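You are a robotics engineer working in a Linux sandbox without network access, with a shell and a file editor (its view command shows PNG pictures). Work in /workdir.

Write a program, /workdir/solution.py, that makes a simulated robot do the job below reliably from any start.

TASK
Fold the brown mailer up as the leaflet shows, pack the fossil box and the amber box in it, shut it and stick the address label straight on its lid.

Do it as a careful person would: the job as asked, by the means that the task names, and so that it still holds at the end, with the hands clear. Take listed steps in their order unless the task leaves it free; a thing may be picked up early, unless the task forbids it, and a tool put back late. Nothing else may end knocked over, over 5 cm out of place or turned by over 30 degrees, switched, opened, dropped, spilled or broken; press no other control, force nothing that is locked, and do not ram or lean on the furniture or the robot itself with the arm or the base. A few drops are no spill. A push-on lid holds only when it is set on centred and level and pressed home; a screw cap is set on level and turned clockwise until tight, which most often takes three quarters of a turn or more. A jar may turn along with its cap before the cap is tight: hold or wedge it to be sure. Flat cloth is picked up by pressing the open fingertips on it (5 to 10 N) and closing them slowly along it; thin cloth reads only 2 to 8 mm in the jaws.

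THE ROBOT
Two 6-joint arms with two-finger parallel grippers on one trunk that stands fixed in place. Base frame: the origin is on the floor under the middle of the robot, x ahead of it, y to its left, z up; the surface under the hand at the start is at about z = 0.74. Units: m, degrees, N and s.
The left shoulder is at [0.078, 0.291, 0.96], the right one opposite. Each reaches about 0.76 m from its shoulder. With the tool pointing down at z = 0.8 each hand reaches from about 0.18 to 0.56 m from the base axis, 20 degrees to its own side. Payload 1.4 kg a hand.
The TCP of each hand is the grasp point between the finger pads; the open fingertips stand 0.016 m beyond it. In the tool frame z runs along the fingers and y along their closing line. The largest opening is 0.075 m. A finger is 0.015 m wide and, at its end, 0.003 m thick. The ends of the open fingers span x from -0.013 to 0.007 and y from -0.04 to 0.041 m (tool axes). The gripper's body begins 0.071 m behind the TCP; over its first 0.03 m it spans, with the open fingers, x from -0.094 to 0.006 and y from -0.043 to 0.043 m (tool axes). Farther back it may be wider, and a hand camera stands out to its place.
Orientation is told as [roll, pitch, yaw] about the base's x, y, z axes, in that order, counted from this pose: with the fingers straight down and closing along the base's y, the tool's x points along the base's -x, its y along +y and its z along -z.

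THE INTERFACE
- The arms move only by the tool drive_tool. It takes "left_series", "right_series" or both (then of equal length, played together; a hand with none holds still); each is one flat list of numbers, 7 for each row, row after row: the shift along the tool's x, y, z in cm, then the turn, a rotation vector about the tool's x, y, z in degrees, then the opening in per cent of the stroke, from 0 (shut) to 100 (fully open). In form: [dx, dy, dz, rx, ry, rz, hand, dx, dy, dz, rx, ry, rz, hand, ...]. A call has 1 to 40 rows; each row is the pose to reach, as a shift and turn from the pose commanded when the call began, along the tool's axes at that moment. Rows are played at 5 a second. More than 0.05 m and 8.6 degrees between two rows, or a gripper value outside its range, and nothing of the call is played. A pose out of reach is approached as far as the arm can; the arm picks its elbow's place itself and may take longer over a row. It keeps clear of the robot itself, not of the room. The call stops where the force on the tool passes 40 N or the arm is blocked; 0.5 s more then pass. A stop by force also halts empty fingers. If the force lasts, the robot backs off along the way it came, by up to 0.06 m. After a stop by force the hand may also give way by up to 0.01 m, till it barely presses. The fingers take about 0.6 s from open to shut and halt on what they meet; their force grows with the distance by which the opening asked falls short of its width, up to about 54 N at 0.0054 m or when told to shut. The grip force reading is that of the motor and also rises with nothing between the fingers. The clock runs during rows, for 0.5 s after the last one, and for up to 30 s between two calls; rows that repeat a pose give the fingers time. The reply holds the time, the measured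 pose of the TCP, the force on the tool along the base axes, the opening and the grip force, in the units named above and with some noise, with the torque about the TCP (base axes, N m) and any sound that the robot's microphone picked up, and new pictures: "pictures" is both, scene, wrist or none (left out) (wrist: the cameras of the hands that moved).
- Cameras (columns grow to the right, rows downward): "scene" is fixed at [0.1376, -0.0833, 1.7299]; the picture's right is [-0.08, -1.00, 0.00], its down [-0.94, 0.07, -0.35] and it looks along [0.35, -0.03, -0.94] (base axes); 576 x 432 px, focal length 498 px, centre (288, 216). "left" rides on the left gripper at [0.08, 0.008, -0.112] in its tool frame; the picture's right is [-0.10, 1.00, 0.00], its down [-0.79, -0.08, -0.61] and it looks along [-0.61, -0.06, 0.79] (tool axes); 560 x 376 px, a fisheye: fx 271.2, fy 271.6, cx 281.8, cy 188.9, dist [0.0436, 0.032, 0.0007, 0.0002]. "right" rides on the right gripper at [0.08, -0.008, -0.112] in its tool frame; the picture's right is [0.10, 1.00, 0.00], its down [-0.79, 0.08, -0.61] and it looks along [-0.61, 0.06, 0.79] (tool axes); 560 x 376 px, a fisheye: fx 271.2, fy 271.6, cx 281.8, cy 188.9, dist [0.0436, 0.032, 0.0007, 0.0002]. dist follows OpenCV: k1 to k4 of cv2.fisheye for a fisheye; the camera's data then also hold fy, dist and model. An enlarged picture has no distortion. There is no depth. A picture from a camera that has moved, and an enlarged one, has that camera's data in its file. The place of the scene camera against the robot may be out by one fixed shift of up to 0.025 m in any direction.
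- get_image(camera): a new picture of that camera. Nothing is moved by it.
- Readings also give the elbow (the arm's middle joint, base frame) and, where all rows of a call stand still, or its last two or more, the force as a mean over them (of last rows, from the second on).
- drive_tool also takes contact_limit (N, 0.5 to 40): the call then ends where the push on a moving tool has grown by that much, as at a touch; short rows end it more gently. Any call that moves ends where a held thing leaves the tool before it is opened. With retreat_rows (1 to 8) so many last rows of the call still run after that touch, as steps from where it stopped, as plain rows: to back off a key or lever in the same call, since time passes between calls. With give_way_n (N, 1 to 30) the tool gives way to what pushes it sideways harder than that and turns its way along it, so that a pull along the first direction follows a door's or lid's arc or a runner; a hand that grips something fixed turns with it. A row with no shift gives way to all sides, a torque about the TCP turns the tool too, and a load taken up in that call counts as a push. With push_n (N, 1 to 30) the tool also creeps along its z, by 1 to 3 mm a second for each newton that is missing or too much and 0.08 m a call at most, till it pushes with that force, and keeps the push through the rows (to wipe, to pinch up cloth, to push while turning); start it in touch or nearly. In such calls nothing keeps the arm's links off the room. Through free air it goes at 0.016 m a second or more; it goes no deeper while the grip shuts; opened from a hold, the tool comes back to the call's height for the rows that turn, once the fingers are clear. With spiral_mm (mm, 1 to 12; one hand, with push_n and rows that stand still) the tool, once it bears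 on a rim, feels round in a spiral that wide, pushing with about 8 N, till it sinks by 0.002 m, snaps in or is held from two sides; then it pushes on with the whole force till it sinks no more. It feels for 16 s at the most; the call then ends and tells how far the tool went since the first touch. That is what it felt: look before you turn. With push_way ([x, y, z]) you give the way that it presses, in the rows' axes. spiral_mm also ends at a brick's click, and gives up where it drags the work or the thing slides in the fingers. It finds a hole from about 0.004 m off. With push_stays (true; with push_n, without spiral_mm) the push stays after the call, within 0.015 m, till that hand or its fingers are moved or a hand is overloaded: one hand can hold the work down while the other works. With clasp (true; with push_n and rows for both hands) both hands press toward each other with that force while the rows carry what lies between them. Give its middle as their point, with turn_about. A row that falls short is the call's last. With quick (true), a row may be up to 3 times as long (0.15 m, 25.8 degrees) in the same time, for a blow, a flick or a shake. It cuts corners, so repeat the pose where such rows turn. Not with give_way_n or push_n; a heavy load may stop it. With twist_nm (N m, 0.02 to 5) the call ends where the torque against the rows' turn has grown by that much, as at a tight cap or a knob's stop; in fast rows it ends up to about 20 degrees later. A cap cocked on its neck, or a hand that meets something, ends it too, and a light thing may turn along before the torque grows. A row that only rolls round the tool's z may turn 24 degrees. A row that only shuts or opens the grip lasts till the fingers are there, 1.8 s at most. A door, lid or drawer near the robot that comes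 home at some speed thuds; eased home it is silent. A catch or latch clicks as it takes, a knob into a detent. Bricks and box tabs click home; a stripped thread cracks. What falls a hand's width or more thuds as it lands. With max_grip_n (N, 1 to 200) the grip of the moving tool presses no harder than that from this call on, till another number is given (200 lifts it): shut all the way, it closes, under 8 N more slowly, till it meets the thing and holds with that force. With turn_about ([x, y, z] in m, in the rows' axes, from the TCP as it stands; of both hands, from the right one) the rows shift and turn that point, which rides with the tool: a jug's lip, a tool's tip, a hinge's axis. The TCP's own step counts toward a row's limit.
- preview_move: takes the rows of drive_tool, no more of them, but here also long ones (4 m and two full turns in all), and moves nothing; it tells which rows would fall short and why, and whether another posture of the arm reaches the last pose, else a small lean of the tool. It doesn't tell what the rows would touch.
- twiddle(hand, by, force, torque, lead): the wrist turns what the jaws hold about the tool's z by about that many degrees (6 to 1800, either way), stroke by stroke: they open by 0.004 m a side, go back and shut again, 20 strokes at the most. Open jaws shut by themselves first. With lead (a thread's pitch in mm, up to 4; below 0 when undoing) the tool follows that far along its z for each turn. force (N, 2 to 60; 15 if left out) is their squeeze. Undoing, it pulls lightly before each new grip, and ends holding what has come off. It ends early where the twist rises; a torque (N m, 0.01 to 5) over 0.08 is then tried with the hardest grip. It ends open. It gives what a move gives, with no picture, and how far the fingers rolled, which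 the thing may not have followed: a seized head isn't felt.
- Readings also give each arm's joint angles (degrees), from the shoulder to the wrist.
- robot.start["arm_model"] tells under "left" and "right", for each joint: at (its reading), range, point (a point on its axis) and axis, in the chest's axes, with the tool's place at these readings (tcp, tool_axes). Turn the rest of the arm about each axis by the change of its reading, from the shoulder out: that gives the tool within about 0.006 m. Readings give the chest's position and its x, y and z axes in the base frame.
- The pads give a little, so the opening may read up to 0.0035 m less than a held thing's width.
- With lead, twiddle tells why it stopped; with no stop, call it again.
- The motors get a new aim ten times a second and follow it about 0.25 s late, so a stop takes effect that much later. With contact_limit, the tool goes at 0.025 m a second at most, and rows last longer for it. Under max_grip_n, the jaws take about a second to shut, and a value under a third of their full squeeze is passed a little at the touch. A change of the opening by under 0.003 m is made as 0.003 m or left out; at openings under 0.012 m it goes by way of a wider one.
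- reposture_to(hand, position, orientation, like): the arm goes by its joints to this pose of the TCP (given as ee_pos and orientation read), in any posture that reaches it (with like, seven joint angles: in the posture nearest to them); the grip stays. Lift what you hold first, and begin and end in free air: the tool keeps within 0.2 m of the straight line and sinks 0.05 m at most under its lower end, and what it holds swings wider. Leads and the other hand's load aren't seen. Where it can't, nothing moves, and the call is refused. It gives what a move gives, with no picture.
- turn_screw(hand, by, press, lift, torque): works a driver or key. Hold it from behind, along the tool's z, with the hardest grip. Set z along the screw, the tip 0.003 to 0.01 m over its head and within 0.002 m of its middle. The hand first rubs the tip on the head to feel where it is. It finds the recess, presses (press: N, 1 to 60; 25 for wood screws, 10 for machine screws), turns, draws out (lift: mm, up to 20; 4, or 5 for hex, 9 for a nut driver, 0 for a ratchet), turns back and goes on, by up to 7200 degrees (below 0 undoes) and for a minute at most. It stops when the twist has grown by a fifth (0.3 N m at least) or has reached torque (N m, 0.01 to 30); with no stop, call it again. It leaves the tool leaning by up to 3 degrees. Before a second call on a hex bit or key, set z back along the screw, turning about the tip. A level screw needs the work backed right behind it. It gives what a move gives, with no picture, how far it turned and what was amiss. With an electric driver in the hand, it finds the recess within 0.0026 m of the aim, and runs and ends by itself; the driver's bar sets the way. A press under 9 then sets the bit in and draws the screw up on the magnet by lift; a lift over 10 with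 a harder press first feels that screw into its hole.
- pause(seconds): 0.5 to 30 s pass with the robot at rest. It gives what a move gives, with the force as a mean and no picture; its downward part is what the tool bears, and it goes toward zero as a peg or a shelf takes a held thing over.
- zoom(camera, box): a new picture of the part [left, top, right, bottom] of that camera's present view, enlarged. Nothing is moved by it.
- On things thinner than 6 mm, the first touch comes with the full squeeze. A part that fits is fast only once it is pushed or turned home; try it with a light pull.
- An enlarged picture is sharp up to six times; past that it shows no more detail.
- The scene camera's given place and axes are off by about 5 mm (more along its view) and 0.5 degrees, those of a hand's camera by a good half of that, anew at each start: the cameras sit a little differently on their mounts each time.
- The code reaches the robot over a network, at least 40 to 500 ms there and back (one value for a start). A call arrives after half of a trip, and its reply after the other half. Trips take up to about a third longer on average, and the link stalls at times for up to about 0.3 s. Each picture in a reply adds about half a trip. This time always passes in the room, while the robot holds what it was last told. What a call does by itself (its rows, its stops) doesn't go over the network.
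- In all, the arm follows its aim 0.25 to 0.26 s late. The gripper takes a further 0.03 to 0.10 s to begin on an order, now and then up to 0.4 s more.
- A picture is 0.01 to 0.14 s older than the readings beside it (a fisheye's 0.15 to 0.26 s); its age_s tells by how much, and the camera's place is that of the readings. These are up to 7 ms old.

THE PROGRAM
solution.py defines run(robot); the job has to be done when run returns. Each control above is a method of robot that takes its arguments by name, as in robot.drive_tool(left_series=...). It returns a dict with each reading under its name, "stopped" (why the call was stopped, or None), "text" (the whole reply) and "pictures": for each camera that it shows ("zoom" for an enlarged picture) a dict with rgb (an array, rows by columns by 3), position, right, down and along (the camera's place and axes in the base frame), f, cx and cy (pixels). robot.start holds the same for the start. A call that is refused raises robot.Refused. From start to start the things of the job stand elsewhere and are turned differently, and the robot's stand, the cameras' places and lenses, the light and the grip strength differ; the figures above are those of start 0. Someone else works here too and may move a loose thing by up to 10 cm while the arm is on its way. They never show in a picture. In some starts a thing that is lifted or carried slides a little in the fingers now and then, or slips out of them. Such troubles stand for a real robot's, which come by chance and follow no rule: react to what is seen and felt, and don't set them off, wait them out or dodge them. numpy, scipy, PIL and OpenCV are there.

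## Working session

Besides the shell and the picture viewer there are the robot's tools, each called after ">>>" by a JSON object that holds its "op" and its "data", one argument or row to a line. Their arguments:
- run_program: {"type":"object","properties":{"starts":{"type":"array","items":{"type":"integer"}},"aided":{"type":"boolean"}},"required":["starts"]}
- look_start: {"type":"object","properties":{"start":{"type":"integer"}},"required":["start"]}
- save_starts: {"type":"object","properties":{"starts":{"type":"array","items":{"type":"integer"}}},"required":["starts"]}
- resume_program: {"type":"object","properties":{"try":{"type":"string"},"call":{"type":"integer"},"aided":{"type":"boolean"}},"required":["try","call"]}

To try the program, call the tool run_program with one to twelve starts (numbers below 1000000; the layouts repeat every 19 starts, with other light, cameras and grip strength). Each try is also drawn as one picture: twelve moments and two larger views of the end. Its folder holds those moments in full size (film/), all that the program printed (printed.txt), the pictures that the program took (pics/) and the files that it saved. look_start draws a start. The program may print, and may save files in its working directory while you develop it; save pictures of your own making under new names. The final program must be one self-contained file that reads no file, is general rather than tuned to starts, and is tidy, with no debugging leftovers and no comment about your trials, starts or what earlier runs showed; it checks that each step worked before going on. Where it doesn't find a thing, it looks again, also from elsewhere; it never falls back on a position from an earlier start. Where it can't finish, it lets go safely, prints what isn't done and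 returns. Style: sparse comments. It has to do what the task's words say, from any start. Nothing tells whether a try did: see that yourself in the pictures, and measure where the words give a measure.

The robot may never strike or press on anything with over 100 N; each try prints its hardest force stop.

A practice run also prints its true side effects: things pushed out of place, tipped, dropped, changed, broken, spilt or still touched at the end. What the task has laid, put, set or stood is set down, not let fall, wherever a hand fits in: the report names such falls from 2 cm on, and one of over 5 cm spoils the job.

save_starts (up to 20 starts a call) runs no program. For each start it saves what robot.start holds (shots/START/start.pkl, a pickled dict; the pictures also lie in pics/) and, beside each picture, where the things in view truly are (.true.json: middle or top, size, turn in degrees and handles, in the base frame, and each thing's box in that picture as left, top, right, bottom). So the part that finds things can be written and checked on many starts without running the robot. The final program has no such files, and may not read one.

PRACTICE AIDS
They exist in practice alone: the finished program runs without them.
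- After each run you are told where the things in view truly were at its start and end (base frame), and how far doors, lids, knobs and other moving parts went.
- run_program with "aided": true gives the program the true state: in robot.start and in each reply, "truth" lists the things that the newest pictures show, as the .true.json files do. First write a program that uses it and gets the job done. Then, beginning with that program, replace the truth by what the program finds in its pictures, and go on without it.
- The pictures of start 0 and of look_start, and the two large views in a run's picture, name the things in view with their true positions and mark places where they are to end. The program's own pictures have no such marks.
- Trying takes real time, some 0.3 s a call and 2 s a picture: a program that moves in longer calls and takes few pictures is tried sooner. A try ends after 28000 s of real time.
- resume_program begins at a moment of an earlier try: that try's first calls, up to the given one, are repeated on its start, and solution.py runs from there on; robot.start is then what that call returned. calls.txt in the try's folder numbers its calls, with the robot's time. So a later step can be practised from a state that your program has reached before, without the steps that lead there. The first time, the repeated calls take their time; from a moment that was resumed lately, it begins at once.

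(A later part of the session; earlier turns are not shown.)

```bash
cd /workdir; cat core.py
```

```text
import pickle,re
DUMP=True
np.set_printoptions(precision=1,suppress=True,linewidth=200)
norm=np.linalg.norm
UP=np.array([0,0,1.])
R0=np.diag([-1.,1,-1])
def Rx(a): return Rv([rad(a),0,0])
def Ry(a): return Rv([0,rad(a),0])
def ori(yaw,pitch=0,roll=0): return Rz(yaw)@Rx(roll)@Ry(-pitch)@R0
JI=[0,1,3,4,5,6]
STIFF=np.array([80,80,80,10,10,10.])
FLEX=rad([.06,.05,.07,.5,.3,.2]);PLAY=rad([-.19,-.05,-.05,0,-.1,-.1]);QMID=np.array([0,.7,1.5,.7,1.57,0])
class Kin:
    def __init__(s,m):
        chest=np.array([0,0,960.])
        s.at=rad(m['at'])[JI]; s.lim=rad(m['range'])[JI]
        s.pt=np.array(m['point'])[JI]*1000+chest; s.ax=unit(np.array(m['axis'])[JI])
        U,_,V=np.linalg.svd(np.array(m['tool_axes']).T); s.T=frame(U@V,np.array(m['tcp'])*1000+chest)
    def fk(s,q):
        R=np.eye(3);t=np.zeros(3);P=[];A=[]
        for pt,ax,Ri in zip(s.pt,s.ax,Rv(s.ax*(q-s.at)[:,None])):
            P.append(R@pt+t);A.append(R@ax);t=t+R@(pt-Ri@pt);R=R@Ri
        return frame(R,t)@s.T,np.array(P),np.array(A)
    def ik(s,T,q):
        q=q.copy()
        for it in range(60):
            T0,P,A=s.fk(q);J=np.vstack([np.cross(A,T0[:3,3]-P).T,A.T*200])
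            e=np.r_[T[:3,3]-T0[:3,3],rv(T[:3,:3]@T0[:3,:3].T)*200]
            if np.abs(e).max()<.01:break
            d=np.linalg.solve(J.T@J+10*np.eye(6),J.T@e); q=np.clip(q+d*min(1,.4/np.abs(d).max()),*s.lim.T);q[2]=max(q[2],.3)
        return q,norm(e)<.5 and np.minimum(q-s.lim[:,0],s.lim[:,1]-q).min()>.02 and q[2]>rad(32)
    def loads(s,q,p,F):
        T,P,A=s.fk(q);g=np.zeros(6)
        for m,c,k in((1.2,(P[1]+P[2])/2,2),(1,(P[2]+P[3])/2,3),(.45,P[3]*.3+P[4]*.7,4),(.4,P[5],5),(.7,app(T,[-40,0,-90]),6)):
            g[:k]-=np.cross(A[:k],c-P[:k])[:,2]*m*.0098
        return g,np.cross(A,p-P)@F/1000
def tipoff(g,side): return np.array([-2,side*g/2,16.])
class P:
    def __init__(s,p,R,g=0,side=0,F=(0,0,0)): s.p=np.array(p,float);s.R=R;s.g=g;s.side=side;s.F=np.array(F,float)
    def T(s): return frame(s.R,s.p-s.R@tipoff(s.g,s.side))
    def moved(s,M): return P(app(M,s.p),M[:3,:3]@s.R,s.g,s.side,M[:3,:3]@s.F)
    def on(s,side): return P(app(s.T(),tipoff(s.g,side)),s.R,s.g,side,s.F)
    def to(s,o,t): return P(s.p+(o.p-s.p)*t,s.R@Rv(rv(s.R.T@o.R)*t),s.g+(o.g-s.g)*t,o.side,s.F+(o.F-s.F)*t)
    def but(s,d=0,**k): return P(**{'p':s.p+d,'R':s.R,'g':s.g,'side':s.side,'F':s.F,**k})
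    def having(s,**ang): s.ang=ang;return s
ARM_SIGMA=np.r_[rad([1.8]*6),rad([.8]*6),FLEX*.7,rad([.3,.25,.25,.4,.35,.35]),[.7]*3,[1.]*3]
class Arm:
    def __init__(s,h,r,x):
        s.h=h;s.K=Kin(r['arm_model'][h]);s.x=x;s.dir=np.zeros(6);s.goal=P([0,0,0],R0);s.read(r)
        s.cmd=s.Tr;s.tau=np.zeros(6);s.qt=s.q;s.q_look=s.q;s.here();s.lag=np.tile(rad([.28,.85,.65,.55,.45,.45]),(2,1))
        s.mount=inv(s.Tr)@Cam(r['pictures'][h]).T;s.mount[:3,3]=[80,8 if h=='left' else -8,-112]
    def read(s,r):
        h=s.h;s.Tr=frame(Rot.from_euler('xyz',r[h+'_orientation'],degrees=True).as_matrix()@R0,np.array(r[h+'_ee_pos'])*1000)
        s.w=r[h+'_gripper_width']*1000;s.q=s.K.ik(s.Tr,rad(r[h+'_joint angles'])[JI])[0];s.F=np.array(r[h+'_force'])
    def slip(s,q):
        g,t=s.K.loads(q,s.goal.p,s.goal.F);B=np.hstack([np.diag(v) for v in(np.ones(6),q-QMID,g-t,np.ones(6))])
        return B@s.x[:24]+FLEX*(g-t)+PLAY*s.dir,B,t
    def pose(s): return s.K.fk(s.q+s.slip(s.q)[0])
    def here(s):
        T=s.pose()[0];w=s.goal;g=w.g if w.p.any() else min(s.w,75);s.qt=s.q+s.slip(s.q)[0]
        s.goal=P(app(T,tipoff(g,w.side)),T[:3,:3],g,w.side,w.F)
    def force(s):
        T,Pt,A=s.pose();p=app(T,tipoff(s.goal.g,s.goal.side));J=np.cross(A,p-Pt)
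        return s.goal.F+np.linalg.solve(J.T@(J/STIFF[:,None])/1000,s.goal.p-p)
    def camera(s):
        T,Pt,A=s.pose();tip=frame(p=[0,0,16]);C=T@tip@twist(s.x[24:])@inv(tip)@s.mount;R=T[:3,:3]
        return C,np.c_[screws(A,Pt,C)@s.slip(s.q)[1],shifts(R.T,C),screws(R.T,app(T,[0,0,16]),C)/200]
    def aim(s,w):
        q,ok=s.K.ik(w.T(),s.qt);s.goal=w;t=s.slip(q)[2]
        s.dir=np.clip(s.dir+(q-s.qt+.15*(t-s.tau)/STIFF)/rad(.1),-1,1);s.qt=q;s.tau=t
        d,_,t=s.slip(q-s.slip(q)[0]);s.qd=q-d
        return s.K.fk(s.qd+s.dir*np.where(s.dir>0,*s.lag)+t/STIFF)[0],ok
def screws(A,Pt,C): return np.vstack([(np.cross(A,C[:3,3]-Pt)@C[:3,:3]).T,(A@C[:3,:3]).T*200])
def shifts(A,C): return np.vstack([(A@C[:3,:3]).T,np.zeros((3,len(A)))])
TRUE_NAMES={'front wall':'front','back wall':'back','lid':'lid','tuck flap':'tuck',**{f'{a} {b}':c+a[0].upper() for a in('left','right') for b,c in(('front ear','earF'),('back ear','earB'),('lid wing','wing'),('outer wall','outer'),('wall top','top'),('inner wall','inner'))}}
class B:
    def __init__(s,robot):
        s.r=robot; s.last=robot.start; s.log=open('log.txt','w')
        s.x=np.zeros(85);s.P=np.diag(np.r_[1,1,rad(.5),[14]*3,[1.7]*3,ARM_SIGMA,ARM_SIGMA,[.3]*16]**2)
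        s.A={h:Arm(h,s.last,s.x[k:k+30]) for h,k in(('left',9),('right',39))}
        s.sc=Cam(s.last['pictures']['scene']); s.T={}; s.truth(s.last); s.locate()
    def locate(s): m=s.T['brown mailer']; s.x[:3]=m['centre'][0]*1000,m['centre'][1]*1000,rad(m['yaw']+90)
    @property
    def M(s): return frame(Rv(UP*s.x[2]),[*s.x[:2],740])
    def p(s,*a): print(*a,file=s.log,flush=True)
    def truth(s,r):
        t=r.get('truth',[]); t=t['things'] if isinstance(t,dict) else t
        s.now={x['name']:x for x in t}; s.T.update(s.now)
    def angles(s):
        m=s.now.get('brown mailer',{})
        s.p('   t',s.last['clock'],m.get('centre'),m.get('yaw',-90)+90,m.get('tilt'),' '.join(f"{TRUE_NAMES.get(k[13:],k[13:])}={x['now']:.0f}" for k,x in sorted(s.now.items()) if abs(x.get('now',0))>.9))
    def zoom(s,Pt=(0,0,30),w=200):
        u=s.sc.px(app(inv(s.sc.T)@s.M,Pt)); u=np.clip(u,[w/2,w*3/8],[576-w/2,432-w*3/8])
        r=s.r.zoom(camera='scene',box=[float(u[0]-w/2),float(u[1]-w*3/8),float(u[0]+w/2),float(u[1]+w*3/8)]); s.truth(r); s.angles(); return r
    def measure(s):
        s.survey()
    def pic(s,c):
        r=s.r.get_image(camera=c); s.truth(r); s.angles(); return r
    def tip(s,h): a=s.A[h]; return app(inv(s.M)@a.pose()[0],tipoff(a.w,a.goal.side))
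    def tips(s,h):
        a=s.A[h];c=Cam(s.r.zoom(camera=h,box=[175,70,390,285])['pictures']['zoom'])
        a.mount[:3,3],e,sc=camera_place(c,a.mount,a.w);s.p('mount',h,a.mount[:3,3],round(e,2),sc)
    @property
    def ang(s): return dict(zip(HINGES,s.x[69:]))
    def expect(s,sd,**ang):
        for name,a in ang.items():k=69+HINGES.index(name);s.x[k]=a;s.P[k]=0;s.P[:,k]=0;s.P[k,k]=sd**2
    def fix(s,**ang):s.expect(.05,**ang);s.fixed=getattr(s,'fixed',set())|set(ang)
    def fit(s,c,C,J,tag,loose):
        J[:6,:2]=shifts(np.eye(3)[:2],C);J[:6,2:3]=screws(UP[None],s.M[:3,3],C);J[6:,69:]=np.eye(16);free=np.array([n not in getattr(s,'fixed',()) for n in HINGES]);s.P[69:,69:]+=np.diag(free*.3)
        spread=lambda:J@s.P@J.T+np.eye(22)*.25;S=spread()+np.diag(np.r_[[25]*6,2*free-.2]);C0=inv(C)@s.M;y0=np.r_[np.zeros(6),s.x[69:]]
        y,H,n=fit_mailer(c,C0,y0,S)
        if DUMP:pickle.dump((c.raw,C0,y0,S,y,s.truths()),open(f'fit_{s.r.n:03d}.pkl','wb'))
        if n<15:s.p('look failed',tag);return
        pull=(H+inv(S))@(y-y0)
        for k in range(8):
            S=spread();dy=np.linalg.solve(H+inv(S),pull)
            if dy[:6]@inv(S[:6,:6])@dy[:6]<9:break
            s.P+=np.diag(loose**2)*1.6**k
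        G=s.P@J.T@inv(S);s.x+=G@dy;s.P-=G@(S-inv(H+inv(S)))@G.T;tag+='!'*k
        t=s.truths();m=s.now.get('brown mailer')
        s.p('look',tag,s.r.n,'n',n,'M',s.x[:2],np.degrees(s.x[2:3]),m and(m['centre'][:2],m['yaw']+90),' '.join(f"{k}={a:.0f}"+(f'({t[k]:.0f})' if k in t else '') for k,a in s.ang.items() if max(abs(a),abs(t.get(k,0)))>2.5))
    def truths(s): return {TRUE_NAMES[k[13:]]:x['now'] for k,x in s.now.items() if k[13:] in TRUE_NAMES and 'now' in x}
    def look(s,h,quiet=False):
        a=s.A[h];k=9+30*(h=='right');r=s.r.get_image(camera=h);s.truth(r);old=s.tip(h);loose=np.zeros(85);loose[k:k+30]=ARM_SIGMA*np.repeat([.05,.1,.2,.7,.3],6)
        C,Ja=a.camera();J=np.zeros((22,85));J[:6,k:k+30]=-Ja;s.fit(Cam(r['pictures'][h]),C,J,h,loose)
        s.p('    moved',s.tip(h)-old)
    def survey(s,w=260):
        u=np.clip(s.sc.px(app(inv(s.sc.T@twist(s.x[3:9]))@s.M,(40,0,30))),[w/2,w*3/8],[576-w/2,432-w*3/8])
        r=s.r.zoom(camera='scene',box=[float(v) for v in(*(u-[w/2,w*3/8]),*(u+[w/2,w*3/8]))]);s.truth(r);c=Cam(r['pictures']['zoom'])
        fix=inv(c.T)@s.sc.T;C=s.sc.T@twist(s.x[3:9])@inv(fix);J=np.zeros((22,85))
        J[:6,3:9]=-np.hstack([shifts(s.sc.T[:3,:3].T,C),screws(s.sc.T[:3,:3].T,s.sc.T[:3,3],C)/200]);s.fit(c,C,J,'scene',np.r_[1.5,1.5,rad(.7),np.zeros(82)])
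    def play(s,rows,**kw):
        while all(rows.values()):
            a={h+'_series':[float(x) for T,g in R[:40] for D in[inv(s.A[h].cmd)@T] for x in(*D[:3,3]/10,*np.degrees(rv(D[:3,:3])),np.clip(g/.75,0,100))] for h,R in rows.items()}
            s.last=s.r.drive_tool(**a,**kw);why=s.last['stopped']
            for A in s.A.values():A.read(s.last)
            ex=[l for l in s.last['text'].split('\n') if not l.startswith(('left_','right_','clock','chest','left joints','right joints','truth','stops so far'))]
            if ex: s.p('   TEXT',str(ex)[:300])
            if why and 'left the tool' in s.last['text']:
                k=int(re.search(r'row (\d+)',s.last['text'])[1])-1
                for h,R in rows.items():
                    A=s.A[h];A.cmd=A.Tr;D=inv(A.Tr)@R[k][0];rows[h]=[(A.Tr@frame(Rv(rv(D[:3,:3])*t),D[:3,3]*t),R[k][1]) for t in(1/3,2/3)]+R[k:]
            elif why or 'out of reach' in s.last['text']:
                for h in rows:s.p('STOP',h,s.tip(h),'want',s.A[h].goal.moved(inv(s.M)).p,s.last[h+'_force'],s.last[h+'_moment'],s.last[h+'_joint angles'],s.last[h+'_elbow'])
                raise RuntimeError(str(ex))
            else:
                for h,R in rows.items():s.A[h].cmd=R[:40][-1][0];rows[h]=R[40:]
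    def go(s,step=30,hold=0,left=None,right=None,tag='',free=False,quiet=False,**kw):
        T={h:[w.moved(s.M) for w in(t if isinstance(t,list) else [t])] for h,t in(('left',left),('right',right)) if t is not None}
        rows={h:[] for h in T}; cur={h:s.A[h].goal for h in T};q0={h:s.A[h].qt for h in T};K=len(next(iter(T.values())))
        for k in range(K):
            n=1
            for h in T:
                w=T[h][k];c=cur[h]=cur[h].on(w.side)
                n=max(n,norm(w.p-c.p)/step,np.degrees(norm(rv(c.R.T@w.R)))/5.5,norm(w.F-c.F)/2.5,norm(w.T()[:3,3]-c.T()[:3,3])/32)
            n=int(np.ceil(n));ts=np.r_[1:n,[n-.35,n-.1] if k==K-1 and step>10 else [],n]/n
            for h in T: rows[h]+=[cur[h].to(T[h][k],t) for t in ts]; cur[h]=T[h][k]
        for h in T:
            rows[h]+=rows[h][-1:]*hold;A=s.A[h];k=27+30*(h=='right')
            d=np.exp(-norm(A.K.ik(rows[h][-1].T(),A.qt)[0]-A.qt)/.6)
            s.x[k:k+6]*=d;s.P[k:k+6]*=d;s.P[:,k:k+6]*=d;s.P[k:k+6,k:k+6]+=np.diag(ARM_SIGMA[18:24]**2)*(1-d*d)
        for h in T:
            for i,w in enumerate(rows[h]):
                cmd,ok=s.A[h].aim(w);rows[h][i]=cmd,w.g
                if not ok:raise RuntimeError(('IK',h,tag,w.moved(inv(s.M)).p,np.degrees(s.A[h].qt)))
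        s.play(rows,**kw)
        for h in T:
            A=s.A[h];Mi=inv(s.M);w=A.goal.moved(Mi)
            if free:
                for i,sg in enumerate((1,-1)):A.lag[i]+=np.where(A.dir==sg,(A.qd-A.q)*sg*free,0)
            if not quiet:s.p(tag,h[0],'t',s.last['clock'],'want',w.p,'err',s.tip(h)-w.p,'rot',np.degrees(Mi[:3,:3]@rv(A.pose()[0][:3,:3]@A.goal.R.T)),'F',Mi[:3,:3]@A.force(),'w',round(A.w,1))
        if 'pictures' in kw: s.truth(s.last); s.angles()
        return s.last
    def force(s,h): return s.M[:3,:3].T@s.A[h].force()
    def track(s,h,path,extra=(0,0,0),cap=6,gain=.8,quiet=False,**kw):
        extra=np.array(extra,float)
        for w in path:
            u=w.F/max(norm(w.F),1e-6);extra=extra-u*(u@extra);extra*=min(1,cap/max(norm(extra),1e-6))
            s.go(**{h:w.but(F=w.F+extra)},step=8,quiet=True,**kw)
            extra=extra+gain*(s.force(h)-w.F-extra)
            if not quiet:s.p('   ',w.p,'err',s.tip(h)-w.p,'F',s.force(h))
        return extra
```

```bash
cd /workdir; cat exp.py; cat dev.py; cat tmp/run.py; cat mk.sh; cat show.sh flt.sh
```

```text
HAND={1:'left',-1:'right'}
def calibrate(b,poses,quiet=True,tips=False):
    for X,Y,Z,*o in poses:
        b.go(left=W(1,[X,Y,Z],o,75),right=W(-1,[X,Y,Z],o,75),free=.5,quiet=True)
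        for h in b.A:
            if tips:b.tips(h)
            b.look(h,quiet)
        tips=False
def start(robot,quiet=True):
    b=B(robot);calibrate(b,[(0,130,100,-40,5,0),(60,150,60,-10,15,-20)],quiet,True)
    return b
FINE=[(20,190,50,0,0,-10),(-20,120,50,-80,35,0),(-90,140,70,-90,10,0),(-50,150,90,-40,0,0),(-60,140,80,50,0,0),(40,130,70,0,40,-10),(40,130,60,0,0,0)]
def slide(b,x,y,yaw,press=6,o=(-90,8,0),pt=(-10,150)):
    M0=b.M
    both=lambda f,**k:b.go(left=f(1),right=f(-1),quiet=True,**k)
    both(lambda s:[W(s,[-25,230,120],o),W(s,[*pt,60],o),W(s,[*pt,15],o)]);both(lambda s:W(s,[*pt,2],o,F=[0,0,-press]),step=4)
    tips=lambda:np.array([app(b.M,b.tip(h)) for h in b.A])
    t0=tips();local=app(inv(M0),t0);x0=b.x[:3].copy();goal=np.array([x,y,rad(yaw)])
    n=int(max(norm(goal[:2]-x0[:2])/25,abs(goal[2]-x0[2])*110/25))+1;F={h:np.zeros(3) for h in b.A}
    for t in np.r_[1:n+1,n,n]/n:
        b.x[:3]=x0+(goal-x0)*t
        b.go(**{h:W(s,[*local[i,:2]*[1,s],2],o).but(F=F[h]-UP*press) for i,(s,h) in enumerate(HAND.items())},step=8,quiet=True)
        for h in F:F[h]=np.clip(b.force(h)*[1,1,0],-5,5)*.9
    t1=tips();ang=lambda t:np.arctan2(*(t[0]-t[1])[1::-1])
    b.x[2]=x0[2]+ang(t1)-ang(t0);b.x[:2]=(t1.mean(0)-Rv(UP*b.x[2])@local.mean(0))[:2]
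    for a in b.A.values():a.here()
    both(lambda s:[now(b,s).but(F=-UP*press),now(b,s).but(UP*40,F=(0,0,0))])
    b.P[:3,:3]+=np.diag([3,3,rad(1.5)])**2
def W(s,p,o,g=0,side=0,F=(0,0,0)):
    m=np.array([1,s,1]);return P(m*p,ori(s*o[0],o[1],s*o[2]),g,s*side,m*F)
def mv(b,s,w,**k): return b.go(**{HAND[s]:w},**{'quiet':True,**k})
def now(b,s): return b.A[HAND[s]].goal.moved(inv(b.M))
def rise(b,s,z=90):
    w=now(b,s).but(F=(0,0,0));mv(b,s,[w.but([0,0,4]),w.but([0,0,max(5,z-w.p[2])])])
def hold(b,s,p,o=(-90,30,0),F=20,g=70,side=(0,0)):
    mv(b,s,[W(s,[*p,90],o,g),W(s,[*p,40],o,g)]);b.look(HAND[s]);mv(b,s,W(s,[*p,20],o,g));mv(b,s,W(s,[*p,5],o,g),step=6);mv(b,s,W(s,[*p,3],o,g,F=[*side,-F]))
def relocate(b,*a):
    b.P[:3,:3]+=np.diag([5,5,rad(3)])**2;b.survey()
def park(b,*S):
    S=S or(1,-1)
    for s in S:rise(b,s,110)
    b.go(**{HAND[s]:[now(b,s).but(p=np.array([-30,s*230,130.])),W(s,(-30,230,130),(-70,10,0),30)] for s in S},quiet=True)
def named(s,ang): return {(k[:-1]+'R' if s<0 and k[-1]=='L' else k):v for k,v in ang.items()}
STEPS=[]
def table(*rows):
    T=np.array(rows,float);return lambda a:[np.interp(a,T[:,0],c) for c in T.T[1:]]
class Flap:
    def __init__(s,b,sg,panel,point,normal,hinge,M,yaw,give={},fixed='base',pre={}):
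        vars(s).update(b=b,s=sg,panel=panel,p=np.array([*point,1.4]),n=np.array([*normal,0.]),hinge=hinge,M=M,yaw=yaw,give=give,fixed=fixed,pre=pre)
        s.way=-np.sign(s.n@Rz(yaw)[:,1]);s.g=30;s.off=np.zeros(3);s.rest=0;s.most=14
    def load(s,a): return np.clip((a-s.rest)/(s.most-s.rest),0,1)
    def bent(s,a,c=.43): s.most=a;s.rest=c*(a-10)
    def angles(s,a): return {s.hinge:a,**{k:s.pre.get(k,0)+v*s.load(a) for k,v in s.give.items()}}
    def spot(s,a,inset=0):
        T=fold(s.angles(a));T=inv(T[s.fixed])@T[s.panel]
        return app(T,s.p-inset*s.n)+s.off,T[:3,:3]@s.n,T[:3,2]
    def lever(s,a,inset):
        A=s.angles(a);pts=[app(inv(T[s.fixed])@T[s.panel],s.p-inset*s.n) for T in(fold(A),fold({**A,s.hinge:a+1}))]
        return (pts[1]-pts[0])/rad(1)
    def force(s,a,inset,F,along): v=s.lever(a,inset);return F+along*(s.M*s.load(a)-F@v)/(along@v)
    def w(s,p,lean=10,pitch=0,F=(0,0,0)): return W(s.s,p,(s.yaw,pitch,s.way*lean),s.g,-s.way,np.array(F))
    def at(s,a,inset=0,N=0,lean=10,pitch=0,load=1):
        p,u,t=s.spot(a,inset)
        return s.w(p,lean,pitch,s.force(a,inset,-N*u,t)*load+.2*N*UP).having(**named(s.s,s.angles(a)) if s.fixed=='base' else {})
    def tip(s): return s.b.tip(HAND[s.s])*[1,s.s,1]
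    def go(s,w,**k): mv(s.b,s.s,w,**k)
    def flick(s,N,top,pitch=12,gap=9,lean=8):
        e=s.p*[1,1,0];p=e+s.n*gap;w=lambda p,F=(0,0,0):s.w(p,lean,pitch,F)
        s.go([w(p+UP*90-s.n*50),w(p+UP*30)]);s.go(w(p+UP*12),step=4,free=1);s.go(w(p-UP*2),step=3)
        s.go([w(e-UP*2,-s.n*2),w(e-UP*2,-s.n*2-UP*3),w(e-UP*2,-s.n*N-UP*2)],step=2,quiet=False)
        s.off=(s.tip()-s.p)*[1,1,0]
        s.go([s.at(0,0,N,lean,pitch).but(UP*2)]+[s.at(a,0,N,lean,pitch) for a in(7,14,top)],step=24,quiet=False,pictures='wrist')
        s.bent(top);back=s.rest+.2*(top-s.rest)
        s.go([s.at(back,0,2,lean,pitch),s.at(back,-14,0,lean,pitch,0)],step=14);s.off*=0;s.measure()
    def measure(s):
        name=next(iter(named(s.s,{s.hinge:0})));s.b.expect(10,**{name:s.rest or s.b.ang[name]});s.b.measure();s.rest=s.b.ang[name];s.most=max(14,s.rest/.45+10)
    def height(s): return s.spot(s.rest)[0][2]-1.4
    def edge(s,a,N,tilt,h):
        flat=unit(s.n*[1,1,0]);lean,pitch=tilt(a)[:2];v=s.lever(a,0)
        up=rad(np.clip(lean-18*(s.g==0)+14,0,90-np.degrees(np.arctan2(-v@flat,v[2]))));d=UP*np.sin(up)-flat*np.cos(up)
        F=d*max(N,s.M*s.load(a)/(d@v))
        w=s.w(s.spot(a)[0]-UP*h-flat*(h*np.tan(rad(lean))-(s.g==0)*(3+.3*h)),lean,pitch,F)
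        return w.having(**named(s.s,s.angles(a))) if s.fixed=='base' else w
    def under(s,N,tilt,top,h=14,step=7):
        e=s.spot(s.rest)[0];h0=min(h,e[2]-7);flat=unit(s.n*[1,1,0]);a0=s.rest
        s.go(s.w(e+flat*12+UP*22,*tilt(a0)[:2]));s.go(s.w(e+flat*12+UP*6,*tilt(a0)[:2]),step=6,free=1,quiet=False);s.go(s.w(e+flat*12-UP*h0,*tilt(a0)[:2]),step=6,quiet=False)
        s.go([s.edge(a0,N*.6,tilt,h0),s.edge(a0,N,tilt,h0)],step=4,quiet=False)
        s.go([s.edge(a,N,tilt,np.interp(a,[a0,top],[h0,h])) for a in a0+(top-a0)*np.array([.08,.2,.4,.6,.8,1])],step=step,quiet=False,pictures='wrist')
    def let_down(s,tilt,top,c=.45):
        s.bent(top,c);s.go([s.edge(a,.3,tilt,14) for a in np.linspace(top,s.rest,4)[1:]],step=14);s.go(now(s.b,s.s).but(s.n*16,F=(0,0,0)))
        s.b.expect(8,**named(s.s,{s.hinge:s.rest}))
    def push(s,groups,tilt,step=7):
        extra=np.zeros(3);h=HAND[s.s]
        for G in groups:
            ws=[s.at(a,*tilt(a)[2:],0,*tilt(a)[:2]) for a in G]
            s.go([w.but(F=w.F+extra).having(**w.ang) for w in ws],step=step,quiet=False,pictures='wrist')
            extra=.7*(s.b.force(h)-ws[-1].F)*[1,1,0]
    def release(s,tilt,top):
        s.bent(top,.62);rest=named(s.s,{s.hinge:s.rest})
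        s.go([s.at(a,*tilt(a)[2:],0,*tilt(a)[:2]) for a in np.linspace(top,s.rest,5)[1:]]+[s.at(s.rest-12,i,0,*tilt(s.rest)[:2]).having(**rest) for i in(14,-25)],step=14)
def wing(b,s,hinge,**k): return Flap(b,s,'wingL',(200.5,98.4),(.947,.321),hinge,320,-64,**k)
def crease_back(b,s):
    hold(b,-s,(0,-5),(-90,30,0),15,30,(3,-1))
    f=wing(b,s,'back',give={'lid':13,'wingL':10});tilt=table((0,18,15),(50,15,35))
    for _ in range(3):
        if f.height()<8:f.flick(4,32)
    f.under(1.5,tilt,58,step=14);f.let_down(tilt,58);rise(b,-s,50);f.measure()
def crease_front(b,s):
    hold(b,-s,(-68,-8),(-90,10,0),15,0,(2,-1))
    f=wing(b,s,'front',give={'back':22,'lid':8,'wingL':5},fixed='front',pre=dict(b.ang));f.yaw=-75;tilt=table((0,12,20),(45,12,35))
    f.under(1,tilt,45,step=14);b.r.pause(seconds=5);b.zoom();f.let_down(tilt,45,.55);rise(b,-s,80);b.measure()
def raise_back(b,s):
    hold(b,-s,(-10,177),(0,0,0),22,50)
    f=wing(b,s,'back',give={'lid':13,'wingL':10});f.measure();f.yaw=-85;f.g=0
    tilt=table((20,18,25,14),(55,18,43,14),(85,15,45,14),(100,15,45,42),(135,0,40,42))
    f.under(1.5,tilt,65,step=14);f.give={'lid':9,'wingL':5}
    f.push([(80,88),(100,112),(124,134)],tilt,step=10);b.r.pause(seconds=30);b.pic(HAND[s]);f.release(tilt,135)
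def press_back(b,s,press=22,wait=30):
    a0=b.ang['back'];tilt=table((60,-36,-50),(75,-24,-46),(100,-10,-40),(125,0,-25),(145,-5,-12))
    def at(a,F=0,off=0,down=0):
        T=fold({'back':a})['back'];n=T[:3,2]
        return W(s,app(T,[54+47,66,-6-off]),(0,*tilt(a)),F=n*F-UP*down).having(back=a)
    first=at(a0,0,9);mv(b,s,[first.but([-30,s*130,110]),first.but([12,s*90,70])]);b.look(HAND[s]);mv(b,s,[first.but([6,s*30,22]),first],step=15,free=1,quiet=False)
    mv(b,s,[at(a,7*(a-a0)/(135-a0)) for a in np.linspace(a0,133,7)],step=9,quiet=False)
    for k in range(8):
        b.expect(5,back=max(138,b.ang['back']));b.expect(8,earBL=-8,earBR=-8);b.survey()
        if b.ang['back']>142.5:break
        mv(b,s,at(138+k,7+k*.6,0,2+k*1.2),step=5,hold=5,quiet=False)
    b.r.pause(seconds=wait);b.survey();a0=86
    mv(b,s,[at(a,7*(a-a0)/(140-a0)) for a in np.linspace(140,a0,5)],step=12);last=at(a0-5,0,9);mv(b,s,[last,last.but([6,s*30,22]),last.but([12,s*90,70]),last.but([-30,s*130,110])],step=20)
    b.expect(8,back=a0);b.expect(8,earBL=-4,earBR=-4);b.measure()
def turn_ear(b,s,ear,wall,tilt,r,h,top,wait=8,M0=100):
    name=named(s,{ear:0}).popitem()[0];X=np.sign(PANELS[ear][3][0][0])*(54+h);parent=PANELS[ear][0]
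    def at(a,M=100,off=0):
        T=fold({**b.ang,parent:wall(a),ear:a})[ear]
        return W(s,app(T,[X,PANELS[ear][2]+r-min(a,60)/6,-3-off]),tilt(a),F=T[:3,2]*M*M0/100/r).having(**{parent:wall(a),name:a})
    a0=b.ang[name];first=at(a0,0,14);mv(b,s,[first.but([0,s*25,150]),first.but([0,s*25,60])],step=20);b.look(HAND[s]);mv(b,s,[first.but([0,s*25,30]),first],step=20)
    mv(b,s,[at(a0,0),at(14)]+[at(a) for a in np.linspace(14,top,8)[1:]],step=7,quiet=False,pictures='wrist');b.r.pause(seconds=wait);b.zoom();rest=.6*(top-10)
    mv(b,s,[at(a,M) for a,M in zip(np.linspace(top,rest,4)[1:],(60,30,0))]+[at(rest,0,10)],step=12)
    w=now(b,s);mv(b,s,[w.but([-10,s*25,40]),w.but([-25,s*50,100])]);b.expect(35,**{name:rest-10});b.expect(8,**{parent:wall(top)});b.measure()
def back_ear(b,s,free=True):
    w0=b.ang['back'];turn_ear(b,s,'earBL',lambda a:np.interp(a,[0,14,60,125],[w0,88,84,75] if free else [w0,88,88,84]),table((0,15,12,-45),(45,15,15,-45),(90,0,42,-40),(150,-10,46,-27)),39,22,145)
def front_ear(b,s):turn_ear(b,s,'earFL',lambda a:88,lambda a:(-90,38,0),38,28,122)
def grip_pose(s,z=3,F=0,pitch=30,Y=58): return W(s,(-54,Y,z),(-90,pitch,0),F=(0,0,-F))
def raise_front(b,s):
    hold(b,-s,(-2,50),(-90,38,0),20,60,(-3,0))
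    f=Flap(b,s,'front',(-112.6,56),(-1,0),'front',320,-90);f.measure();tilt=table((15,25,25),(55,22,35),(86,0,35))
    f.go(f.w(f.p+[-10,0,90],15,25));b.look(HAND[s]);f.go(f.w(f.p+[-10,0,50],25,25));b.look(HAND[s]);f.under(2,tilt,86,18)
    w=grip_pose(s,9,0,36).but(F=(5.5,0,0));mv(b,s,[w.but([0,0,31],g=6),w.but(g=6,F=(5.5,0,-3))],step=8,quiet=False,pictures='wrist')
    mv(b,s,grip_pose(s,9,3,36),hold=3,quiet=False,pictures='wrist');b.expect(5,front=87)
    v=now(b,-s).but(F=(0,0,0));mv(b,-s,[v.but([0,0,5]),v.but([0,-s*60,70]),v.but([0,-s*140,110])]);park(b,-s);mv(b,s,grip_pose(s,3,20),hold=10,quiet=False);b.measure()
def carry(b,s,x,y,yaw,press=20):
    w=now(b,s).but(F=-UP*2);mv(b,s,w);b.x[:3]=x,y,rad(yaw);mv(b,s,w,step=15);mv(b,s,w.but(F=-UP*press),quiet=False);relocate(b)
def U(a): return np.array([0,np.cos(rad(a)),np.sin(rad(a))])
SIDE=np.array([-5,85.6,1.4])
def lift_side(b,s,pitch=27):
    f=Flap(b,s,'innerL',(-5,207.2),(0,1),'topL',80,5,give={'outerL':10,'innerL':13})
    for _ in range(3):
        if f.height()<10:f.flick(3,45,8)
    f.yaw=0;f.under(1,table((15,25,10),(57,10,pitch)),57,18)
    def held(al,psi,M,g=0,r=38):
        p=SIDE+59.1*U(al)+6.8*U(psi-8)+r*U(psi)
        return W(s,p,(0,pitch,psi-90),g,0,U(al+90)*M/59).having(**named(s,{'outerL':al,'topL':psi-al-8,'innerL':8}))
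    mv(b,s,held(10,80,70,6),step=8);mv(b,s,held(10,80,70),hold=3,quiet=False,pictures='wrist')
    mv(b,s,[held(16,82,190),held(35,90,190),held(55,97,200),held(70,101,210),held(80,104,230)],step=8,quiet=False,pictures='wrist');b.r.pause(seconds=3);b.zoom()
    mv(b,s,[held(60,85,100),held(40,65,0),held(40,65,0,24),held(40,65,0,24,85)],step=12)
    mv(b,s,now(b,s).but(app(np.diag([1,s,1,1]),U(-25)*45)));b.expect(10,**named(s,{'outerL':38,'topL':20}));b.expect(3,**named(s,{'innerL':1}));b.look(HAND[s]);b.measure()
def roll(b,s,pitch=27):
    k='LR'[s<0];a0=b.ang['outer'+k];p0=b.ang['top'+k]+b.ang['inner'+k]
    def spot(al,ph,r,off=0):
        top=min(ph-min(8,(ph-p0)/4),95);corner=SIDE+59.1*U(al)
        return corner,corner+6.8*U(al+top)+(r-6.8)*U(al+ph)+(2.5+off)*U(al+ph-90),named(s,{'outerL':al,'topL':top,'innerL':ph-top})
    def push(al,ph,r,off=0):
        corner,p,ang=spot(al,ph,r,off)
        F=np.r_[0,np.linalg.solve([np.cross(UP[::-1],p-c)[1:] for c in(SIDE,corner)],[200*(al-a0)/(90-a0),80*min(1,(ph-p0)/28)])]
        return W(s,p,(0,pitch,-42),44,-1,F).having(**ang)
    def turn(ph,r,F):
        _,p,ang=spot(90,ph,r);O=np.array([SIDE[0],87.2,35]);d=p-O
        return W(s,O,(0,pitch,-np.degrees(np.arctan2(d[2],-d[1]))),norm(d),1,[0,*F]).having(**ang)
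    mv(b,s,[push(a0,p0,70,25),push(a0,p0,22,14)],step=15,free=1,quiet=False)
    mv(b,s,[push(a0,p0,22),push((a0+90)/2,p0+11,23),push(89,52,25),push(90,68,26),push(90,82,28)],step=7,quiet=False,pictures='wrist');b.zoom()
    mv(b,s,[turn(95,28,(-3,-2.7)),turn(115,29,(-4,-3)),turn(135,30,(-4.5,-3)),turn(155,32,(-4.5,-3))],step=7,quiet=False,pictures='wrist');b.zoom()
    lock(b,s,pitch)
def lock(b,s,pitch=27):
    c=lambda z,g,F=(0,0,0),Y=82.2,roll=0:W(s,(SIDE[0],Y,z),(0,pitch,roll),g,0,F)
    def go(t,v,**k):b.p(t);mv(b,s,v,quiet=False,pictures='wrist',**{'hold':3,**k})
    go('low',[c(30,24,(0,-3,-6),76,4),c(12,28,(0,-3,-11),74,4),c(12,28,(0,-3,0),74,4)],step=4,hold=0)
    go('A',c(14,0,(0,0,0),82,4),hold=6)
    go('light',c(14,0),max_grip_n=11,hold=3)
    go('push',c(12,0,(7,0,-26)),hold=10);go('hold',c(7,0,(4,0,-20)),max_grip_n=200)
    b.fix(**named(s,dict(outerL=89.6,topL=82,innerL=98,earFL=90,earBL=90,front=89.5,back=88)))
def let_go(b,s):
    w=now(b,s).but(F=(0,0,0));mv(b,s,[w,w.but([-6,0,3],g=36)],hold=2);mv(b,s,w.but([-6,s*30,70],g=36),step=12);park(b,s)
def leave_side(b,s):
    w=now(b,s).but(F=(0,0,0));mv(b,s,[w,w.but([0,0,3],g=26)],hold=2);mv(b,s,w.but([-25,0,75],g=26),step=12);park(b,s)
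def take_front(b,s):
    w=lambda z,g,F=0:W(s,(-55,47+(z-36)*.4,z),(-90,35,0),g,0,(0,0,-F))
    mv(b,s,[w(130,44).but([-20,0,0]),w(85,44)]);b.look(HAND[s]);mv(b,s,w(36,44),step=12,free=1);mv(b,s,w(36,0),hold=3);mv(b,s,w(36,0,15),hold=3,quiet=False);relocate(b)
def nudge_back(b,s):
    o=(0,22,-35);w=lambda X,Y=106,Z=104,F=0:W(s,(X,Y,Z),o,F=(-F,0,0));X=86+120/np.tan(rad(b.ang['back']))
    mv(b,s,[w(0,200,120),w(X,175,110),w(X)]);mv(b,s,w(54,F=1),step=10,quiet=False,pictures='wrist')
    mv(b,s,w(90),step=10);mv(b,s,[w(95,175,110),w(0,200,120)]);b.expect(8,back=84);b.survey()
BOXES={'fossil box':(70,50,17),'amber box':(66,46,17)}
def pack(b,name,Y):
    t=b.T[name];width=BOXES[name][1];yaw=(t['yaw']+135)%180-135;O=inv(b.M)@frame(Rz(yaw),np.array(t['centre'])*1000-[0,0,8.5])
    w=lambda p,g,F=0:W(1,p,(0,30,0),g,0,(0,0,-F));pick=lambda z,g:w((-6,0,z),g).moved(O)
    mv(b,1,[pick(90,72),pick(45,72)]);mv(b,1,pick(7,72),step=12,quiet=False,pictures='wrist')
    mv(b,1,pick(7,0),hold=4,max_grip_n=12,quiet=False,pictures='wrist')
    mv(b,1,[pick(40,0),w((-35,170,95),0),w((-20,Y,90),0)],quiet=False,free=1);b.look('left')
    mv(b,1,[w((-5,Y,55),0),w((-3,Y,14),0)],step=12,quiet=False,pictures='wrist');mv(b,1,w((-3,Y,9),0,2),step=4,hold=2,quiet=False,pictures='wrist')
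    mv(b,1,w((-3,Y,9),width+5,1),hold=3,max_grip_n=200,quiet=False);mv(b,1,[w((-5,Y*.85,40),width+5),w((-25,Y*.7,90),width+5),w((-35,170,110),width+5)],step=15,pictures='wrist')
    b.p([(k,app(inv(b.M),np.array(b.T[k]['centre'])*1000)) for k in BOXES])
def fold_wing(b,s):
    turn_ear(b,s,'wingL',lambda a:np.interp(a,[0,14,60,90,160],[0,10,8,2,-4]),table((0,15,12,-45),(45,15,15,-45),(90,0,42,-40),(160,-10,56,-27)),40,121,160,M0=80)
def bend_tuck(b,s,top=76,lean=42,wait=6):
    T0=fold({'back':90})['tuck']
    def at(a,g=0,out=0,M=0):
        ang={'lid':0,'tuck':a};w=W(s,app(T0,[244+out*np.cos(rad(lean)),48+out*np.sin(rad(lean)),1.4]),(-90,lean,0),g)
        return w.moved(fold({**b.ang,**ang})['tuck']@inv(T0)).but(F=(M/103,0,0)).having(**ang)
    mv(b,s,[at(0,44,70).but([-40,s*50,0]),at(0,44,50)]);b.look(HAND[s]);mv(b,s,at(0,44),step=12,free=1,quiet=False);mv(b,s,at(0),hold=3,quiet=False,pictures='wrist')
    mv(b,s,[at(a,M=170) for a in np.linspace(14,top,4)],quiet=False,pictures='wrist');b.r.pause(seconds=wait);b.zoom();rest=.6*(top-10)
    mv(b,s,[at(rest),at(rest,30),at(rest,30,50)],step=15);b.expect(10,tuck=rest);b.expect(3,lid=0);b.look(HAND[s])
def shut(b,s,Y=24,lean=25):
    def spots(lid,tuck,r=38,e=38):
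        T=fold({**b.ang,'lid':lid,'tuck':tuck});return app(T['tuck'],[216+r,Y,0]),app(T['lid'],[216-e,Y,0])
    def hand(p,tilt,g,side,F,**ang):
        w=W(s,p,(-90,lean,0),g,side,F);w.R=Ry(-tilt)@w.R;return w.but(-2.5*w.R[:,2]).having(**ang)
    def press(lid,tuck,tilt,g,F,up=0):return hand(spots(lid,tuck)[0]+UP*up,tilt,g,-1,F,lid=lid,tuck=tuck)
    def grip(lid,tuck,F):
        A,C=spots(lid,tuck);d=C-A;return hand((A+C)/2,np.degrees(np.arctan2(d[2],d[0])),norm(d),0,F,lid=lid,tuck=tuck)
    def home(lid,tilt,g,F):return hand(spots(lid,90)[1],tilt,g,1,(0,0,-F),lid=lid,tuck=180-lid)
    go=lambda w,**k:mv(b,s,w,**{'step':7,'quiet':False,'pictures':'wrist',**k});a0=b.ang['tuck']
    go([press(0,a0,0,66,(0,0,0),45),press(0,a0,0,66,(0,0,0),10)],step=15,free=1)
    go([press(0,a0,0,66,(0,0,0)),press(8,(a0+76)/2,0,66,(0,0,-2.3)),press(10,76,-5,66,(.5,0,-4.5)),press(10,100,-15,62,(1,0,-4.7))])
    go(grip(12,118,(0,0,-3.5)),hold=3);b.zoom()

    go([grip(a,118,(0,0,-3.5)) for a in(25,38,50)]);go([grip(a,118,(0,0,-3.5)) for a in(58,68)]);b.zoom()
    go(home(70,10,58,4.5));go([home(80,5,62,5),home(90,0,64,6)]);go(home(90,0,64,14),hold=5);b.zoom()
    rise(b,s,110);b.zoom()
def pinch_frame(side,psi,tilt): return Ry(tilt)@Rz(psi)@np.c_[[0,-side,0],[0,0,-side],[1,0,0]]
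def take_label(b,side,psi,tilt):
    t=b.T['address label'];O=inv(b.M)@frame(Rz(t['yaw']+90),np.array(t['centre'])*1000)
    w=lambda u,z,g,tilt=tilt:P((u,0,z),pinch_frame(side,psi,tilt),g,side).moved(O)
    go=lambda w,**k:mv(b,-1,w,**{'step':10,'quiet':False,'pictures':'wrist',**k})
    go([w(-70,70,30),w(-60,10,30)],step=30,free=1);go(w(-52,-14,30),free=1);go([w(-22,-14,30),w(-22,-1,30)],step=5);go(w(-22,0,0),step=4,hold=3)
    b.r.zoom(camera='scene',box=[380,160,500,260])
    for u,z in((-20,15),(-14,35),(-8,60),(-20,100)):go(w(u,z,0));b.p(b.T['address label'])
    b.r.zoom(camera='scene',box=[360,140,520,260])
# development harness (not part of the final program)
import pickle,base64,traceback
class Counted:
    def __init__(s,r,n=0): s.r_=r;s.n=n;s.start=r.start;s.Refused=r.Refused
    def __getattr__(s,k):
        def f(**a):
            out=getattr(s.r_,k)(**a);s.n+=1;return out
        return f
def save(b,tag):
    if DRY:return
    d={k:v for k,v in vars(b).items() if k not in('r','log','A','sc','last')}
    d['A']={h:{k:(vars(v) if k=='goal' else v) for k,v in vars(a).items() if k!='K'} for h,a in b.A.items()}
    d['K']={h:vars(a.K) for h,a in b.A.items()};d['sc']={k:v for k,v in vars(b.sc).items() if k not in('rgb','feat')}
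    d['calls']=b.r.n;pickle.dump(d,open(f'ck_{tag}.pkl','wb'));b.p('CHECKPOINT',tag,'call',b.r.n)
def restore(robot):
    d=pickle.loads(base64.b64decode(CK));mk=lambda c,v:(lambda o:(vars(o).update(v),o)[1])(c.__new__(c))
    d.pop('ang',0)
    if len(d['x'])<85:P0=np.eye(85)*.3**2;P0[:69,:69]=d['P'];d['P']=P0;d['x']=np.r_[d['x'],np.zeros(16)]
    b=mk(B,d);b.r=robot;b.log=open('log.txt','w');b.last=robot.start;robot.n=d.get('calls',81);b.sc=mk(Cam,d['sc'])
    b.A={h:mk(Arm,v) for h,v in d['A'].items()}
    for h,k in(('left',9),('right',39)):a=b.A[h];a.K=mk(Kin,d['K'][h]);a.goal=mk(P,a.goal);a.x=b.x[k:k+30]
    return b
DRY=False
def run(robot):
    try:main(Counted(robot))
    except Exception as e:print([(f.name,f.lineno) for f in traceback.extract_tb(e.__traceback__)][1:],repr(e)[:300])
def main(robot):
    b=restore(robot);b.expect(2,lid=91,tuck=88);b.fix(lid=91,tuck=88,wingL=92,wingR=92);relocate(b);b.T['address label']=dict(centre=[.444,-.408,.815],yaw=-64)
    take_label(b,-1,20,35);save(b,'u')
# mk.sh [run number, checkpoint tag]
cat vis.py core.py exp.py dev.py tmp/run.py > solution.py
if [ -n "$1" ]; then echo "CK='$(base64 -w0 runs/$1_*/ck_$2.pkl)'" >> solution.py; grep "CHECKPOINT $2 " runs/$1_*/log.txt; fi
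# show.sh pattern ncols scale nlast
d=$(ls -d runs/* | tail -1); echo $d; cat $d/log.txt
python3 mont.py tmp/a.png ${2:-4} ${3:-.5} $(ls $d/pics/*$1.png | grep -v /000_ | tail -${4:-12})
sed -E 's/ (ear[FB][LR]|outer[LR]|top[LR]|inner[LR]|front)=[0-9()]*//g' | uniq | cut -c1-170
```

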